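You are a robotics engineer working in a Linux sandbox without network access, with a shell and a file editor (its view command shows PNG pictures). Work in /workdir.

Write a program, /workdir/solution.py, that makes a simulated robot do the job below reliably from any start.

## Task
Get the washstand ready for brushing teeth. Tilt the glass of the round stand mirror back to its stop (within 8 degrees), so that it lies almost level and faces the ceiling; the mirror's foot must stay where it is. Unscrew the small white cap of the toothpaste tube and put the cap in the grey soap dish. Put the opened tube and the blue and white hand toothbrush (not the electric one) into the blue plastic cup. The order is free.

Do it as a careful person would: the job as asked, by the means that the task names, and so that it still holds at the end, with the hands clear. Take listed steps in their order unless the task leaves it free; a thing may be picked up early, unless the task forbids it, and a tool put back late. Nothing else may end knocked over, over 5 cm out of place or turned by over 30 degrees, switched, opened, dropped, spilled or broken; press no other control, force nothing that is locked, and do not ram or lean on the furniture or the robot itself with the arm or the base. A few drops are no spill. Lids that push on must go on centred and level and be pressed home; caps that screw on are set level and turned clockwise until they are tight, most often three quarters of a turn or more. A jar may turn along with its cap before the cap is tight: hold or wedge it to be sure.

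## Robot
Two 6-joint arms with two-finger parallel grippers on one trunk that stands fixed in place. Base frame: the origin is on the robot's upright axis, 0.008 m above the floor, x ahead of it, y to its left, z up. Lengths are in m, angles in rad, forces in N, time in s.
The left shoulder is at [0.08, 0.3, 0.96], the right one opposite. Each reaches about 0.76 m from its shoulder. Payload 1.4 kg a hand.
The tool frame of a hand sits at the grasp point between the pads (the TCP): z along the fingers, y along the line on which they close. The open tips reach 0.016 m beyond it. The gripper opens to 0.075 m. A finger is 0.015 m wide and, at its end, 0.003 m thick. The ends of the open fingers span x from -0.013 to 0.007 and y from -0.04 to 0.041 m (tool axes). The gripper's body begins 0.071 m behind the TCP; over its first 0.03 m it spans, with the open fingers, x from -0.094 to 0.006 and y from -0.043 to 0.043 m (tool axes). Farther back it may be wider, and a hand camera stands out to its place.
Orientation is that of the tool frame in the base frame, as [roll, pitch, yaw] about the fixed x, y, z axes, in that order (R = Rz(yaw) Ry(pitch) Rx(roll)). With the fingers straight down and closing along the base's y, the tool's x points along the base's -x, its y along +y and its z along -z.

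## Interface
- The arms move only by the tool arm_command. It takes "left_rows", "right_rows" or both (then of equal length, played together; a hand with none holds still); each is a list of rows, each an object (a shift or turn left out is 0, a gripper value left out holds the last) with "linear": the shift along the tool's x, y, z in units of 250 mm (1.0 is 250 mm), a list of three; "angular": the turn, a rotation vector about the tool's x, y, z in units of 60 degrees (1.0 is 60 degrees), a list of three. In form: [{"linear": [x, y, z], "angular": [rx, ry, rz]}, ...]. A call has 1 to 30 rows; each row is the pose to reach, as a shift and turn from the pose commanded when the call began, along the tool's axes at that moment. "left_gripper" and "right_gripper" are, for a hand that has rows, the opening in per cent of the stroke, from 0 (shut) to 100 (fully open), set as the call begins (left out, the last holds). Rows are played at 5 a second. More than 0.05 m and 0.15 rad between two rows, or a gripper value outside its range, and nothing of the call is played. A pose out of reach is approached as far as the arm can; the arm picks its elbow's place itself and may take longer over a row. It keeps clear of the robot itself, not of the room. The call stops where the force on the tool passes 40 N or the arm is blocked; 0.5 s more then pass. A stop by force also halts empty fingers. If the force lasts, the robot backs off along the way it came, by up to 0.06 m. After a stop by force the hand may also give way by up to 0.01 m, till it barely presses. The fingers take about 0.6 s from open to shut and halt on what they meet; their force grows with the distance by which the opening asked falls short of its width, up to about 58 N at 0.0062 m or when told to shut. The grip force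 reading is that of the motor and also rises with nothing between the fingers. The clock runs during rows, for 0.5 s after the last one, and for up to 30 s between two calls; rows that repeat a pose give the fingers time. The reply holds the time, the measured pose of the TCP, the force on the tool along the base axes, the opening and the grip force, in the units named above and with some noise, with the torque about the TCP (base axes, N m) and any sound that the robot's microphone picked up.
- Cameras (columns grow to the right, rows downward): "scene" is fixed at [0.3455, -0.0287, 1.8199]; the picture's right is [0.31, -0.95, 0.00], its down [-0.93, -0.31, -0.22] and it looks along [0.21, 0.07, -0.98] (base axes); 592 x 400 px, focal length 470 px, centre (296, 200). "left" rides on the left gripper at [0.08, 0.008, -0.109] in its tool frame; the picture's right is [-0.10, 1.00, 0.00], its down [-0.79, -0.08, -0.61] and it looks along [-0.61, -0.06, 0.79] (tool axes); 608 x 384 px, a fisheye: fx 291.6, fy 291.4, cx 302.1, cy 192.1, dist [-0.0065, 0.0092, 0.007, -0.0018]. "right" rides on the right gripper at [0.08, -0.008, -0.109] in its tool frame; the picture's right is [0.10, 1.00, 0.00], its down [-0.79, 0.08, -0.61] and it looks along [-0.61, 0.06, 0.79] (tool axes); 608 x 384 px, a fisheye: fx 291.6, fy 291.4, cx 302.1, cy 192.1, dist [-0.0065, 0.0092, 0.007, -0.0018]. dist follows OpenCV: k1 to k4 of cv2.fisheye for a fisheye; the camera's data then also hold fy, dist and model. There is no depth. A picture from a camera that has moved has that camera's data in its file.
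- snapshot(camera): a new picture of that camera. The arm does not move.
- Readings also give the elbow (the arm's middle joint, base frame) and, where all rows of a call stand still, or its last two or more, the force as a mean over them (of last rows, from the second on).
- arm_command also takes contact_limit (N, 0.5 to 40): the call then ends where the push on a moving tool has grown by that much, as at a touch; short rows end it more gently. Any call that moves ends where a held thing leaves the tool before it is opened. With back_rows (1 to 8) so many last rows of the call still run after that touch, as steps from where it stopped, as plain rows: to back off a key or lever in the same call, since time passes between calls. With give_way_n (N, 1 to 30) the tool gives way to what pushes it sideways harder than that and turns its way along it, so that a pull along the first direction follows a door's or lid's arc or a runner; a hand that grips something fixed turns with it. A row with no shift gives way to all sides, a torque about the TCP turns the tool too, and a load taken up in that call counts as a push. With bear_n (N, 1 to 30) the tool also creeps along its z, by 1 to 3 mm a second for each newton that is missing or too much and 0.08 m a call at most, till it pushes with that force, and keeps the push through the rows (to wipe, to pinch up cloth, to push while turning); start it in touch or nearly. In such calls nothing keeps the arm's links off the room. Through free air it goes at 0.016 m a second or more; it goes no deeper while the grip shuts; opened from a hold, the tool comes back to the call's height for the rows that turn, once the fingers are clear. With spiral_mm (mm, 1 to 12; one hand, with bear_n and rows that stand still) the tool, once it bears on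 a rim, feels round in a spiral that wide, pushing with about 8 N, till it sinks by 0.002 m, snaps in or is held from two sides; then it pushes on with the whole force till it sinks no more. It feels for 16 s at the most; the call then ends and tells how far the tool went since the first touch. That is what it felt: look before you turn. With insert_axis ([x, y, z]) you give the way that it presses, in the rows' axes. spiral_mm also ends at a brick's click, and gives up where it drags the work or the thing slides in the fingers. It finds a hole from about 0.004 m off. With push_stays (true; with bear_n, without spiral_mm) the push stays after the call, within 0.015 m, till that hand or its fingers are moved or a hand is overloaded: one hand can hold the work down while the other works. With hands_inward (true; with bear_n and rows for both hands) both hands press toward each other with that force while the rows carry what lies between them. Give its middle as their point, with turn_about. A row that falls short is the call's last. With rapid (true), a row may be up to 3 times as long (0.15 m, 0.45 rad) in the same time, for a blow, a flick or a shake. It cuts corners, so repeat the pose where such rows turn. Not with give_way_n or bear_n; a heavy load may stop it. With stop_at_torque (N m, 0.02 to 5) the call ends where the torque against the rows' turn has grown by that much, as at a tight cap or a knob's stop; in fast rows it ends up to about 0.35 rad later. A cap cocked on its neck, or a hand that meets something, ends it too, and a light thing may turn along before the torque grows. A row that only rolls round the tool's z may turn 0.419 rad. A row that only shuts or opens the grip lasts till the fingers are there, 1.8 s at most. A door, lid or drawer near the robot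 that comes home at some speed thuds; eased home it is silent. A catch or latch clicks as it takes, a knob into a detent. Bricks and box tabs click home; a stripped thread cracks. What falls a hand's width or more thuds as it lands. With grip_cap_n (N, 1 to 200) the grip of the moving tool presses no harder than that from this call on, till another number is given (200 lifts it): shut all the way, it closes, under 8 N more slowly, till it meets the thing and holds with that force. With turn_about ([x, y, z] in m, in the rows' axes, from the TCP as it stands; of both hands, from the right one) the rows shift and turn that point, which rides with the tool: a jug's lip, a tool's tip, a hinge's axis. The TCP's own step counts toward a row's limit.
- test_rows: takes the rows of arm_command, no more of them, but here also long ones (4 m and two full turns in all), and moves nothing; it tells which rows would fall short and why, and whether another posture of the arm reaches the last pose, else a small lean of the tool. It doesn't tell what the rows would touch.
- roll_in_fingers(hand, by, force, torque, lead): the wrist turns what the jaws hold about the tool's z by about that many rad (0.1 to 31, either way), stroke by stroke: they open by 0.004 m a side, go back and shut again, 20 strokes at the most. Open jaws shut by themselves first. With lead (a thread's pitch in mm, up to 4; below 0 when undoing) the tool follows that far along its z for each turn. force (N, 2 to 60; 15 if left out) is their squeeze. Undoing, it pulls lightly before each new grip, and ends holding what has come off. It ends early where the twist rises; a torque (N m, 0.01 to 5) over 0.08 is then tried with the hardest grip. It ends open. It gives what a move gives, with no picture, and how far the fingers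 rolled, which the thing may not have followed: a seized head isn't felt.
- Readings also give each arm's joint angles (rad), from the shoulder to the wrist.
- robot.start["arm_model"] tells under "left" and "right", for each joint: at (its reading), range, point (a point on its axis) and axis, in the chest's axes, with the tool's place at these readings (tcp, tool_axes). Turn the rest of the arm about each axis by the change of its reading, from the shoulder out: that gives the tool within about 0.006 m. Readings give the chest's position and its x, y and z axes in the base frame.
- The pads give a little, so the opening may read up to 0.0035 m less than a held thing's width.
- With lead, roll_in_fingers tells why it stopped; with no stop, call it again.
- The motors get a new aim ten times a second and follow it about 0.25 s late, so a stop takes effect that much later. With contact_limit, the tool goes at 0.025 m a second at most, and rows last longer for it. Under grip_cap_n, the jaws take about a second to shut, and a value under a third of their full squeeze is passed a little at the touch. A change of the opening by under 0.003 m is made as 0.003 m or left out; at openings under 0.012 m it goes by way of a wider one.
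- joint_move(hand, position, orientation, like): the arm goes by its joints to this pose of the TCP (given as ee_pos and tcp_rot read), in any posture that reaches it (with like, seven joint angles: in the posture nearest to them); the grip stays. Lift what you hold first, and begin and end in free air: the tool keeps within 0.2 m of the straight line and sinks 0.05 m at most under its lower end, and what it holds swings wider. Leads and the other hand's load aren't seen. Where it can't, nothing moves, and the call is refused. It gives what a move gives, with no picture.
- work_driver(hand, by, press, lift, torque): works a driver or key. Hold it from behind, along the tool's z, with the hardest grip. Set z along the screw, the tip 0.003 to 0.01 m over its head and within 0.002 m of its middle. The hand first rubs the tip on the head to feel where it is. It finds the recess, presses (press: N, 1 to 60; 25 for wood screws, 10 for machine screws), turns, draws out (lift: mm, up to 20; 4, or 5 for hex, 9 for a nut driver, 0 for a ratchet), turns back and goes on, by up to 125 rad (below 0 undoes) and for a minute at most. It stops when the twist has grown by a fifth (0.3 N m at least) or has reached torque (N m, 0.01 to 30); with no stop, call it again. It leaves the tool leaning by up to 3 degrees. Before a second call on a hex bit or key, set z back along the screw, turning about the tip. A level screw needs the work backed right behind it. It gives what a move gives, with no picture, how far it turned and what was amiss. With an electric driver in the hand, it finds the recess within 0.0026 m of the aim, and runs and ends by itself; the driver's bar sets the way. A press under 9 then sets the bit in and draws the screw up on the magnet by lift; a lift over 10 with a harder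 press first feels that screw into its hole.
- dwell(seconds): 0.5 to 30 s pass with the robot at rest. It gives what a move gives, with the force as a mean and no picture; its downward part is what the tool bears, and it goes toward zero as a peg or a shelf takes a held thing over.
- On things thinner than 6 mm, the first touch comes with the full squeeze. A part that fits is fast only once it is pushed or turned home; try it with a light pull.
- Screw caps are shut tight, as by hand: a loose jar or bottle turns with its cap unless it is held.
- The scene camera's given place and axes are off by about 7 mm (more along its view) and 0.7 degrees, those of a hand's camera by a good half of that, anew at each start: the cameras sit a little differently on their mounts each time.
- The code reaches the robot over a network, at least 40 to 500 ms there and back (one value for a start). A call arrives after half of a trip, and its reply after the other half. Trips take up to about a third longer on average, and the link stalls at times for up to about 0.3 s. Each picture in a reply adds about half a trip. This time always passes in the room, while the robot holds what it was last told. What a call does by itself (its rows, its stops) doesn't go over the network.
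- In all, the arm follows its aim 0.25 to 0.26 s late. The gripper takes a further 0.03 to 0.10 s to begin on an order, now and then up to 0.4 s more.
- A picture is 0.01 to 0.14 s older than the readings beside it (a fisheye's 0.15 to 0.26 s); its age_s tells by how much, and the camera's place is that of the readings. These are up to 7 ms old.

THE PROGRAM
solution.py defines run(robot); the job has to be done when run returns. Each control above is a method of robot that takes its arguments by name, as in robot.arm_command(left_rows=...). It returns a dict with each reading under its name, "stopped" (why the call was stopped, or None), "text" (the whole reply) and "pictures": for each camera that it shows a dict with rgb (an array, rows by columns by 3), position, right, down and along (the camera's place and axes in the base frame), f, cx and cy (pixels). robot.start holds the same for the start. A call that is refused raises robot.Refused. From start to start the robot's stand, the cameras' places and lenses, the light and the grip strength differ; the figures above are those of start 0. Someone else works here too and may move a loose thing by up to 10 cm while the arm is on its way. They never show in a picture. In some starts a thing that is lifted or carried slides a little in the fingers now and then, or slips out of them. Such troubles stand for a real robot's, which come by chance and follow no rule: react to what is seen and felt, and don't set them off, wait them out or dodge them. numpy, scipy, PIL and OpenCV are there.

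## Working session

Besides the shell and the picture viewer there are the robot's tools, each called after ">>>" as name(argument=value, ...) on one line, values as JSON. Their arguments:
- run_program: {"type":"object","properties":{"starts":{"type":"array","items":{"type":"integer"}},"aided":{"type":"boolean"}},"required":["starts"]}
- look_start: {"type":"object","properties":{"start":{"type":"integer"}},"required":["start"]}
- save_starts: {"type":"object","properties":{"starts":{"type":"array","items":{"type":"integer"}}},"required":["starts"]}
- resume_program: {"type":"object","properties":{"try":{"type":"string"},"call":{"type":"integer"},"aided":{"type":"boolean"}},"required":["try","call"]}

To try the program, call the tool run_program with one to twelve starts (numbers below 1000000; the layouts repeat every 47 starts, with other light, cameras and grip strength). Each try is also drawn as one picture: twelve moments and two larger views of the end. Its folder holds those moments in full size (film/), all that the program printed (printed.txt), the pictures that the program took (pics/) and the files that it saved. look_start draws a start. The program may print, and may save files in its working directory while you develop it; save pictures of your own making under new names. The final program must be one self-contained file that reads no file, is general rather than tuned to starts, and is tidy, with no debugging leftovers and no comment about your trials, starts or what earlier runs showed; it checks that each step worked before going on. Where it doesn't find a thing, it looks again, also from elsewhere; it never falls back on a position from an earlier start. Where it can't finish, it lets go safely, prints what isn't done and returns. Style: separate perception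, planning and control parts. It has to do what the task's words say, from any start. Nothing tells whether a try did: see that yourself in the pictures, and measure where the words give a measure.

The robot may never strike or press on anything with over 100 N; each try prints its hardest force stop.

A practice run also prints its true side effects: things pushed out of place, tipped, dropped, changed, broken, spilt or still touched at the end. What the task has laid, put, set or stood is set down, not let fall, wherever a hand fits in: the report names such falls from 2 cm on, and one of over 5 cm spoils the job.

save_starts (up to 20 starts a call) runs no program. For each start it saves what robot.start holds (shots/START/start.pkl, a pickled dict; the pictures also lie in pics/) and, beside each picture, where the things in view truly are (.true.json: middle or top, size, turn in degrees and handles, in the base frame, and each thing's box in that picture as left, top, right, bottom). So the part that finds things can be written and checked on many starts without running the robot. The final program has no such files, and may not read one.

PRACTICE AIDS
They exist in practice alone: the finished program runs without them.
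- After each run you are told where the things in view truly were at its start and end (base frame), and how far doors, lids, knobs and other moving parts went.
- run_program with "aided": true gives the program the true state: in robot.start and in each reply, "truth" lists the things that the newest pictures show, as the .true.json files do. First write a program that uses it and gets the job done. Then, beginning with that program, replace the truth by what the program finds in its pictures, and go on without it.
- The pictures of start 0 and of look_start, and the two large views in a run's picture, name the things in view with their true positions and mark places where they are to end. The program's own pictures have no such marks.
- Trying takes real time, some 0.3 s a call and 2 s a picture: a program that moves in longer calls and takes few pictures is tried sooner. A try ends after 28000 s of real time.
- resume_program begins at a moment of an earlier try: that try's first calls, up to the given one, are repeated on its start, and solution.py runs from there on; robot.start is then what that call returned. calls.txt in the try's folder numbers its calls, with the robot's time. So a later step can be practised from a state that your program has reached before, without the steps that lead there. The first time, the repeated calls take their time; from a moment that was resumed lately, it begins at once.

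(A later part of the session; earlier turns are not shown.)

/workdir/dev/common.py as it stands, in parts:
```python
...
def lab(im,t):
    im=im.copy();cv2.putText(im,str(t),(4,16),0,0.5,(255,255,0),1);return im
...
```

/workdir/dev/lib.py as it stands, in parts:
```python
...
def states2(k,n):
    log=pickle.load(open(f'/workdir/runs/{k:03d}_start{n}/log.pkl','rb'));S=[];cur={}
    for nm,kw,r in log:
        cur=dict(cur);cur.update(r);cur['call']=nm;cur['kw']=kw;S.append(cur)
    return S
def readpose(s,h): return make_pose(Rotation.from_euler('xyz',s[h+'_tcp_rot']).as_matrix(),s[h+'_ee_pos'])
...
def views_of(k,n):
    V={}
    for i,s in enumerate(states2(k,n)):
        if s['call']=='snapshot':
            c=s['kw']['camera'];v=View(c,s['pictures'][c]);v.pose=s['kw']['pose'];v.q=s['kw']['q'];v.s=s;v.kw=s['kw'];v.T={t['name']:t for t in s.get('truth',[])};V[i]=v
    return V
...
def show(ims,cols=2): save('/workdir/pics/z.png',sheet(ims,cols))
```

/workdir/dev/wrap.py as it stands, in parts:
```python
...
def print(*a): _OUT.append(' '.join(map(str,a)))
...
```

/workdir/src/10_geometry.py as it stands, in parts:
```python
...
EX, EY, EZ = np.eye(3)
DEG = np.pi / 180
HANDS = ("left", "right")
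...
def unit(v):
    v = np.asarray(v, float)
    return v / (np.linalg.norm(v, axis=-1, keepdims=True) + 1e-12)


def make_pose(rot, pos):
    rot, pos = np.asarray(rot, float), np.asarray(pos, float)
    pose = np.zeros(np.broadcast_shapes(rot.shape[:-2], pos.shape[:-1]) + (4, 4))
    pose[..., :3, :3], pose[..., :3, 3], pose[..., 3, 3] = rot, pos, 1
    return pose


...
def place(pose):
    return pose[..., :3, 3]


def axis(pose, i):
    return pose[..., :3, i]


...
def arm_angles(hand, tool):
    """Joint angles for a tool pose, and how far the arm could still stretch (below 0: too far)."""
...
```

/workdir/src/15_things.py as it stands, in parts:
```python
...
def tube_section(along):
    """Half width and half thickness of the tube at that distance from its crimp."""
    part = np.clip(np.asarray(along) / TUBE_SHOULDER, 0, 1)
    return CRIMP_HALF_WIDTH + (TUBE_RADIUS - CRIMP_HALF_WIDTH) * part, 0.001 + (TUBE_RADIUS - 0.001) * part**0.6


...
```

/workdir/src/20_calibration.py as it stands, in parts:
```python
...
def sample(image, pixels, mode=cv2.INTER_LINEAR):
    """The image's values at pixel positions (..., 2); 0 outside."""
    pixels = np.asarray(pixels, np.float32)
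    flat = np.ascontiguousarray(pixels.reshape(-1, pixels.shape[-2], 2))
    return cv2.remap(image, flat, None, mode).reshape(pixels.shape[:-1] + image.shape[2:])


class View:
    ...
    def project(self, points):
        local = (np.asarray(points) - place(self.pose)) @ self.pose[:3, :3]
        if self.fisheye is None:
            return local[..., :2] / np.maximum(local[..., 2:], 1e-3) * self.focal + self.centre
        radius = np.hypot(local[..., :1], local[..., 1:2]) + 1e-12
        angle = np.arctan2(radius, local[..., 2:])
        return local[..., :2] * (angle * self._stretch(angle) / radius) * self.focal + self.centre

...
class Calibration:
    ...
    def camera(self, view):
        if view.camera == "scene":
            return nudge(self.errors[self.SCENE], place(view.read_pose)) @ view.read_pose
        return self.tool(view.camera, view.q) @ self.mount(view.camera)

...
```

View /workdir/runs/007_start0/film.png

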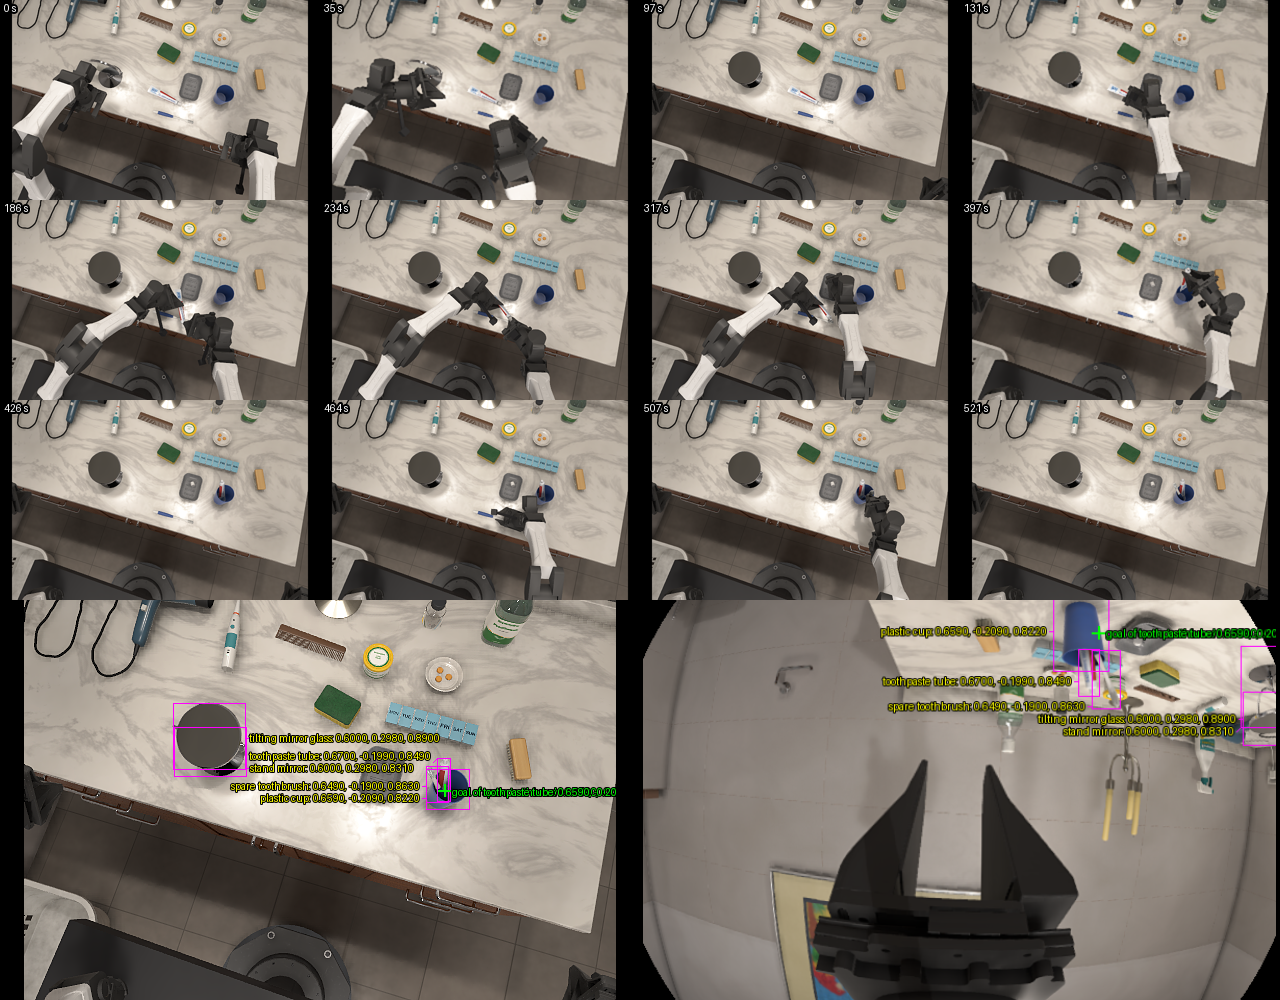

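```bash
cd /workdir/dev; cat > texts.py <<'E'
from lib import *
import sys
k=int(sys.argv[1])
for n in map(int,sys.argv[2:]):
  for i,s in enumerate(states2(k,n)):
    t=[l for l in s['text'].split('\n') if not l.startswith(('left_','right_','chest','clock','taken')) and 'joints allow a turn' not in l]
    if t and s['call']!='note':print(n,i,s['call'],t,s['right_joint angles'])
E
python3 texts.py 7 0 3 4; python3 -c "
from lib import *
S=states2(7,0)
for i in range(213,240,2):print(i,S[i]['right_joint angles'],S[i]['right_contact_force'])
for n in (0,3,4):
  S=states2(7,n);c=0
  for i,s in enumerate(S):
    r=s['kw'].get('right_rows')
    if r and r[-1]['angular'][2]<-2 and abs(r[-1]['angular'][1])<0.1 and c<3:
      c+=1;z=axis(readpose(s,'right'),2);print(n,i,'Tz',np.dot(s['right_ft_torque'],z).round(2),s['right_grasp_force'],s['left_grasp_force'],s['left_gripper_width'],S[i-1]['right_joint angles'][6],s['right_joint angles'][6])
print([k for k in S[100]])
"; grep -E "up t|in t|at t" ../runs/007_start4/out.txt
```

```text
0 207 arm_command ["right hand out of reach, approached as far as the arm can: row 1 (row 1: the arm can't take that pose from this posture; short by 0.0 m and 0.052 rad)"] [-0.045, 0.962, 0.0, 1.574, -1.033, 0.62, -0.016]
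3 262 arm_command ['stopped in row 9 (right hand): the held thing left the tool; the commanded pose is now the measured one'] [0.105, 0.62, 0.0, 1.497, -0.096, 1.061, 0.115]
213 [-0.559, -0.367, 0.0, 1.841, 0.716, 1.143, -0.365] [3.4, -0.6, 3.7]
215 [-0.559, -0.367, 0.0, 1.841, 0.716, 1.143, -0.365] [3.4, -0.6, 3.7]
217 [-0.56, -0.367, 0.0, 1.841, 0.724, 1.145, -0.368] [1.4, 0.0, 0.5]
219 [0.295, 0.867, 0.0, 1.312, 0.759, 1.148, 1.841] [-5.1, -1.5, 0.9]
221 [0.291, 0.866, 0.0, 1.309, 0.784, 1.133, 1.833] [-6.9, -0.8, 0.0]
223 [0.291, 0.867, 0.0, 1.309, 0.785, 1.145, 1.841] [-7.1, -1.6, 0.3]
225 [0.291, 0.867, 0.0, 1.309, 0.785, 1.145, 1.841] [-7.1, -1.6, 0.3]
227 [0.295, 0.937, 0.0, 1.36, 0.656, 1.141, 1.841] [6.1, 0.9, -1.7]
229 [0.297, 0.929, 0.0, 1.346, 0.675, 1.15, 1.841] [1.8, -0.5, -3.0]
231 [0.29, 0.927, 0.0, 1.346, 0.674, 1.141, 1.834] [4.5, 2.6, -2.4]
233 [0.293, 0.946, 0.0, 1.358, 0.634, 1.133, 1.836] [-6.7, -2.9, 3.4]
235 [0.295, 0.956, 0.0, 1.332, 0.663, 1.14, 1.836] [-6.9, -1.6, 3.7]
237 [0.295, 0.941, 0.0, 1.365, 0.632, 1.141, 1.841] [-4.7, -1.3, 4.0]
239 [0.295, 0.941, 0.0, 1.365, 0.632, 1.141, 1.841] [-4.7, -1.3, 4.0]
0 116 Tz 0.07 27.3 22.9 0.0087 1.339 -0.745
0 128 Tz 0.03 28.0 22.4 0.0087 1.339 -0.738
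0 139 Tz -0.01 27.0 22.0 0.0087 1.351 -0.744
3 115 Tz 0.27 26.2 23.8 0.0086 0.798 -1.285
3 127 Tz 0.25 26.3 22.5 0.0086 0.778 -1.297
3 142 Tz 0.24 25.8 22.9 0.0086 0.778 -1.292
4 115 Tz 0.17 26.9 23.6 0.0084 0.745 -1.339
4 129 Tz 0.11 27.8 23.2 0.0081 0.747 -1.349
4 145 Tz 0.01 27.6 23.4 0.0081 0.737 -1.354
['stopped', 'text', 'clock', 'left_ee_pos', 'left_tcp_rot', 'left_contact_force', 'left_ft_torque', 'left_gripper_width', 'left_grasp_force', 'left_joint angles', 'left_elbow', 'right_ee_pos', 'right_tcp_rot', 'right_contact_force', 'right_ft_torque', 'right_gripper_width', 'right_grasp_force', 'right_joint angles', 'right_elbow', 'chest position', 'chest axes', 'truth', 'pictures', 'arm_model', 'call', 'kw', "left joints allow a turn about the tool's z of", "right joints allow a turn about the tool's z of", 'taken', 'left_mean force', 'right_mean force']
61 at t103 [ 0.3 -0.5 -0.2  0.5 -2.7  0.5] F [5.8, 0.9, -1.0] w 0.0451 0.1
67 up t111 [-3.8 -1.9 -6.5 -1.1 19.3 -2.8] F [-0.2, 0.0, -3.1] w 0.0193 16.6
217 in t333 [ 0.2 -0.6 -0.   0.6 -0.1 -3.6] F [-3.9, 0.4, -0.2] w 0.0199 16.5
239 at t359 [-0.6 -0.3 -0.3 -6.1  4.2  2.4] F [2.2, 1.2, 1.6] w 0.03 0.0
245 up t366 [-1.6 -0.8 -2.8 -5.2  8.   5.1] F [0.4, -0.2, -2.7] w 0.0095 32.4
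259 in t387 [ 0.4 -0.1 -0.4 -1.5 -0.1  6.4] F [-1.7, 0.7, 1.9] w 0.0095 32.5
```

```bash
cd /workdir/dev; python3 -c "
from lib import *
S=states2(7,0);h='right';cmd=readpose(S[0],h)
for i,s in enumerate(S[:222]):
    if h+'_rows' in s['kw']:
        P=[cmd@make_pose(Rotation.from_rotvec(np.array(r['angular'])*np.pi/3).as_matrix(),np.array(r['linear'])*.25) for r in s['kw'][h+'_rows']];cmd=P[-1]
        if i>186:print(i,len(P),s['kw'].get('right_gripper'),s['clock'],arm_angles(h,P[0])[0].round(2),arm_angles(h,cmd)[0].round(2),((arm_angles(h,readpose(s,h))[0]-arm_angles(h,cmd)[0])*1000).round(0))
print(S[207]['text'][:400])
print([j['range'] for j in S[0]['arm_model']['right']['joints']] if 'joints' in S[0]['arm_model']['right'] else S[0]['arm_model']['right'])
"
```

```text
188 30 None 388.1 [-0.07  0.89  1.36  0.94  0.72  1.76] [ 0.    0.74  1.36 -0.49  0.65  0.13] [ -4. -13.   5.  10.   3.   5.]
189 3 None 389.6 [ 0.    0.76  1.37 -0.57  0.66  0.06] [ 0.    0.79  1.39 -0.66  0.67 -0.02] [ -1. -15.  -0.  21.  -2.   7.]
190 2 None 391.0 [ 0.    0.8   1.38 -0.67  0.66 -0.02] [ 0.    0.8   1.38 -0.67  0.66 -0.02] [ -1. -15.  14.  19.   4.   2.]
191 2 None 392.3 [ 0.    0.8   1.37 -0.65  0.67 -0.01] [ 0.    0.8   1.37 -0.65  0.67 -0.01] [ -1. -14.  18.   6.   2.  -6.]
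192 2 None 393.7 [ 0.    0.8   1.37 -0.67  0.66 -0.01] [ 0.    0.8   1.37 -0.67  0.66 -0.01] [ -2. -11.  13.  24.   2.  -4.]
193 2 None 395.0 [ 0.    0.77  1.39 -0.68  0.66 -0.01] [ 0.    0.77  1.39 -0.68  0.66 -0.01] [-3. 17. -8. 18. -2. -2.]
194 2 None 396.3 [ 0.01  0.76  1.39 -0.66  0.67 -0.01] [ 0.01  0.76  1.39 -0.66  0.67 -0.01] [-3. 20. -1.  5. -3. -1.]
198 20 None 403.2 [ 0.    0.79  1.4  -0.68  0.66 -0.01] [-0.05  0.97  1.58 -1.03  0.62 -0.02] [  6. -18.  -3.  14.  10.   1.]
199 2 None 404.6 [-0.05  0.98  1.57 -1.03  0.61 -0.01] [-0.05  0.98  1.57 -1.03  0.61 -0.01] [  3. -15.   7.  -6.   1.   8.]
200 2 None 405.9 [-0.04  0.95  1.58 -1.02  0.63 -0.02] [-0.04  0.95  1.58 -1.02  0.63 -0.02] [ -2.  12.  -3. -18.  -7.   5.]
201 2 None 407.3 [-0.04  0.95  1.58 -1.    0.63 -0.02] [-0.04  0.95  1.58 -1.    0.63 -0.02] [ -1.  11.  -0. -33.  -4.   6.]
202 2 None 408.6 [-0.05  0.98  1.57 -0.99  0.62 -0.02] [-0.05  0.98  1.57 -0.99  0.62 -0.02] [  4. -16.   8. -43.   1.   7.]
203 2 None 409.9 [-0.05  0.98  1.57 -0.98  0.62 -0.02] [-0.05  0.98  1.57 -0.98  0.62 -0.02] [  4. -16.   7. -53.  -1.   5.]
207 3 51.46666666666666 413.7 [-0.05  0.98  1.57 -0.98  0.62 -0.02] [-0.05  0.98  1.57 -0.98  0.62 -0.02] [  5. -17.   5. -55.   1.   3.]
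208 10 None 416.6 [-0.05  0.95  1.58 -1.02  0.62 -0.02] [-0.14  0.88  1.74 -1.1   0.53 -0.02] [   1.   54.   -2. -115.    1.   24.]
212 15 None 424.5 [-0.15  0.84  1.74 -1.02  0.56 -0.03] [-0.51 -0.27  1.67  0.85  1.21 -0.36] [ -45.  -94.  172. -135.  -61.   -2.]
216 3 40.0 428.4 [-0.51 -0.27  1.67  0.85  1.21 -0.36] [-0.51 -0.27  1.67  0.85  1.21 -0.36] [ -49.  -91.  169. -124.  -62.   -7.]
218 22 None 436.6 [-0.49 -0.23  1.66  0.85  1.2  -0.31] [0.3  0.88 1.27 0.84 1.14 1.84] [  -2.  -35.   91. -117.   15.  -14.]
219 2 None 438.0 [0.3  0.9  1.23 0.87 1.13 1.85] [0.3  0.9  1.23 0.87 1.13 1.85] [  -1.  -32.   83. -110.   21.  -13.]
220 2 None 439.3 [0.3  0.85 1.23 0.89 1.12 1.85] [0.3  0.85 1.23 0.89 1.12 1.85] [   2.   -8.   82. -113.   28.   -8.]
221 2 None 440.6 [0.29 0.9  1.23 0.89 1.11 1.83] [0.29 0.9  1.23 0.89 1.11 1.83] [   6.  -33.   84. -112.   20.   -1.]
clock: 413.7
left_ee_pos: [0.3739, 0.4297, 1.1436]
left_tcp_rot: [3.051, 0.986, 3.082]
left_contact_force: [2.7, 0.4, 1.1]
left_mean force: [1.9, 0.35, 1.25]
left_ft_torque: [0.03, -0.06, 0.04]
left_gripper_width: 0.0289
left_grasp_force: 0.1
left_joint angles: [-0.546, -0.291, 0.0, 1.681, 0.824, 1.161, -0.351]
left_elbow: [0.0121, 0.2711, 1.2131]
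right_ee_pos: [0.6645, -0.192, 0.9117]
right_tcp_r
{'at': [-0.00489, 0.4667, 0.0, 1.62926, 1.03899, 1.56643, -0.00454], 'range': [[-2.58309, 3.01942], [-1.53589, 2.05949], [0.0, 0.0], [0.03491, 3.05433], [-1.53589, 1.53589], [0.03491, 3.10669], [-2.05949, 2.05949]], 'point': [[0.06, -0.3, -0.0409], [0.08, -0.3001, 0.0], [0.08, -0.3001, 0.0], [0.1988, -0.3007, 0.2358], [0.4409, -0.3018, 0.1649], [0.4808, -0.3021, 0.0911], [0.4416, -0.3017, 0.0556]], 'axis': [[0.0, 0.0, 1.0], [0.0049, 1.0, 0.0], [0.0, 0.0, 0.0], [0.0049, 1.0, 0.0], [0.0049, 1.0, 0.0], [-1.0, 0.0049, -0.0067], [0.0067, 0.0043, -1.0]], 'slides': [False, False, False, False, False, False, False], 'tcp': [0.3985, -0.3011, -0.0757], 'tool_axes': [[-1.0, 0.0004, -0.0067], [0.0004, 1.0, 0.0043], [0.0067, 0.0043, -1.0]]}
```

```bash
cd /workdir/dev; cat > lagchk.py <<'E'
from lib import *
import sys
k=int(sys.argv[1])
for n in map(int,sys.argv[2:]):
 S=states2(k,n)
 for h in HANDS:
  cmd=readpose(S[0],h)
  for i,s in enumerate(S):
    if s['call']=='joint_move' and s['kw']['hand']==h:cmd=make_pose(Rotation.from_euler('xyz',s['kw']['orientation']).as_matrix(),s['kw']['position'])
    if h+'_rows' in s['kw']:
        P=[cmd@make_pose(Rotation.from_rotvec(np.array(r['angular'])*np.pi/3).as_matrix(),np.array(r['linear'])*.25) for r in s['kw'][h+'_rows']];cmd=P[-1]
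        if 12<len(P)<30:print(n,h,i,len(P),np.sign(arm_angles(h,P[-1])[0]-arm_angles(h,P[-4])[0]).astype(int),((arm_angles(h,cmd)[0]-arm_angles(h,readpose(s,h))[0])*1000).round(0),s[h+'_gripper_width'])
E
python3 lagchk.py 7 4
```

```text
4 left 4 20 [-1  1 -1 -1 -1  1] [-4.  8. -5. -1. -4.  8.] 0.075
4 left 7 19 [-1 -1  1  1 -1 -1] [ -1.  -8. -10.  11.  -2.  -5.] 0.075
4 left 16 14 [ 1  1  1  1  1 -1] [ 4.  9. -3.  6.  9. -7.] 0.075
4 left 25 19 [0 0 0 0 0 0] [ 4.  3. -4.  4.  8.  1.] 0.075
4 left 28 20 [0 0 0 0 0 0] [ 1. -5.  2. -5. -8.  2.] 0.075
4 left 31 13 [-1  1 -1 -1 -1 -1] [ -3.  10.  -1. -19.  -8.  -2.] 0.0202
4 left 33 25 [ 1  1  1 -1  1  1] [ 4. 19.  3. -5.  3.  7.] 0.0202
4 left 42 14 [ 1 -1  1  1  1  1] [11. -2. -2.  5. 13.  8.] 0.0202
4 left 73 21 [-1  1 -1 -1 -1 -1] [ -5.  14.  -7. -10.  -4.  -3.] 0.0403
4 left 174 14 [-1  1  1 -1 -1  1] [ -5.  11.   8. -34.  -8.  10.] 0.0081
4 left 205 26 [ 1 -1 -1  1  1  1] [  5. -11.   5.  -5.   9.   4.] 0.0283
4 right 4 20 [0 0 0 0 0 0] [  2.  11.  -7.   4. -11.   1.] 0.075
4 right 7 19 [0 0 0 0 0 0] [ 3. -6.  1. -9.  4.  3.] 0.075
4 right 16 14 [ 1 -1 -1 -1  1 -1] [  3. -10.  -3.  -1.   7.  -7.] 0.075
4 right 25 19 [-1  1 -1 -1 -1 -1] [ -2.   8.   0. -13.  -1.  -4.] 0.075
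4 right 28 20 [-1 -1  1  1 -1  1] [-8. -8. 11.  5. -5.  4.] 0.075
4 right 46 16 [ 1  1 -1 -1 -1 -1] [  4.  14.  -9.   6.  -2. -11.] 0.0451
4 right 101 13 [ 1  1  1 -1 -1  1] [  5.  14.   7. -22.  -6.   9.] 0.0406
4 right 115 22 [ 1  1  1 -1  1 -1] [  4.  13.   8.  -7.   7. -10.] 0.0168
4 right 121 23 [-1  1 -1 -1 -1  1] [ -3.  10.  -2. -12.  -4.  11.] 0.0347
4 right 129 22 [ 1  1  1 -1  1 -1] [ 5. 10.  6.  1. -1. -8.] 0.0168
4 right 135 23 [-1  1  1 -1 -1  1] [-4. 11. -3. -5. -5.  8.] 0.0347
4 right 145 22 [ 1  1  1 -1  1 -1] [  0.  14.   7. -11.   5.  -4.] 0.0168
4 right 149 15 [-1 -1  1  1 -1 -1] [ -1.  -8.  11. -10.  -3.  -0.] 0.0168
4 right 154 17 [ 1  1 -1  1  1  1] [ 5. 12. -8.  2.  7.  6.] 0.0168
4 right 173 15 [-1 -1  1  1 -1 -1] [-7.  2.  2.  1. -6. -6.] 0.0286
4 right 181 22 [ 1  1 -1  1 -1  1] [  1.  20. -25.  21.  -2.  -1.] 0.0448
4 right 207 28 [-1  1  1 -1 -1 -1] [ -3.  13.   4. -25.  -4.   0.] 0.0199
4 right 212 20 [-1  1  1 -1 -1 -1] [ -6.  15.   5. -21.  -6.  -2.] 0.0199
4 right 225 13 [-1 -1 -1  1  1 -1] [-3. -4. -5.  4.  4. -5.] 0.04
4 right 231 21 [ 1  1 -1  1  1  1] [  3.  19. -14.   3.   6.   8.] 0.03
4 right 248 27 [-1  1  1 -1 -1 -1] [-7.  8.  7. -9. -9. -4.] 0.0095
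4 right 256 20 [ 1  1  1 -1  1  1] [ 4. 16. -3. -6.  2.  6.] 0.0095
```

```bash
cd /workdir/dev; cat >> lib.py <<'E'
def euler_pose(t):
    "axis of a tube from its truth: yaw of its x axis and tilt of its z"
    return t['yaw'],t['tilt']
def tube_truth(T,zhint=EZ):
    c,k=np.array(T['toothpaste tube']['centre']),np.array(T['toothpaste tube cap']['centre']);x=unit(k-c);y=unit(np.cross(zhint,x))
    return make_pose(np.c_[x,y,np.cross(x,y)],c-0.079*x)
E
python3 -c "
from lib import *
ims=[]
def unwrap(v,P,tag):
    s,t=np.meshgrid(np.arange(-0.005,0.175,0.0003),np.arange(-180,180,1.5)*DEG);w,h=tube_section(s);w=np.where(s>0.146,0.009,w);h=np.where(s>0.146,0.009,h)
    p=np.stack([s,w*np.sin(t),h*np.cos(t)],-1)@P[:3,:3].T+place(P);n=unit(np.stack([0*s,h*np.sin(t),w*np.cos(t)],-1))@P[:3,:3].T
    im=sample(v.rgb,v.project(p),cv2.INTER_CUBIC)*((n*unit(place(v.pose)-p)).sum(-1)>0)[...,None].astype(np.uint8)
    for a in range(0,170,10):im[:4+4*(a%50==0),int((a+5)/0.3)]=(0,255,0)
    im[::20,:6]=(0,255,0);im[::60,:14]=(0,255,0);ims.append(lab(im,tag))
V=views_of(6,1);P=tube_truth(V[54].T);unwrap(V[61],P,61)
for i in (118,119,126,134):
    v=V[i];unwrap(v,v.kw['tools']['left']@V[126].kw['loads']['left'][1],i)
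V=views_of(7,4);print([(i,v.camera[0]) for i,v in V.items() if 30<i<150])
c=0
for i,v in V.items():
    if v.camera=='right' and v.kw['loads']['left'][0] and 90<i<135:unwrap(v,v.kw['tools']['left']@v.kw['loads']['left'][1],i)
show(ims[:10])
"
```

```text
Traceback (most recent call last):
  File "<string>", line 10, in <module>
    V=views_of(6,1);P=tube_truth(V[54].T);unwrap(V[61],P,61)
                      ~~~~~~~~~~^^^^^^^^^
  File "/workdir/dev/lib.py", line 26, in tube_truth
    c,k=np.array(T['toothpaste tube']['centre']),np.array(T['toothpaste tube cap']['centre']);x=unit(k-c);y=unit(np.cross(zhint,x))
                                                          ~^^^^^^^^^^^^^^^^^^^^^^^
KeyError: 'toothpaste tube cap'
```

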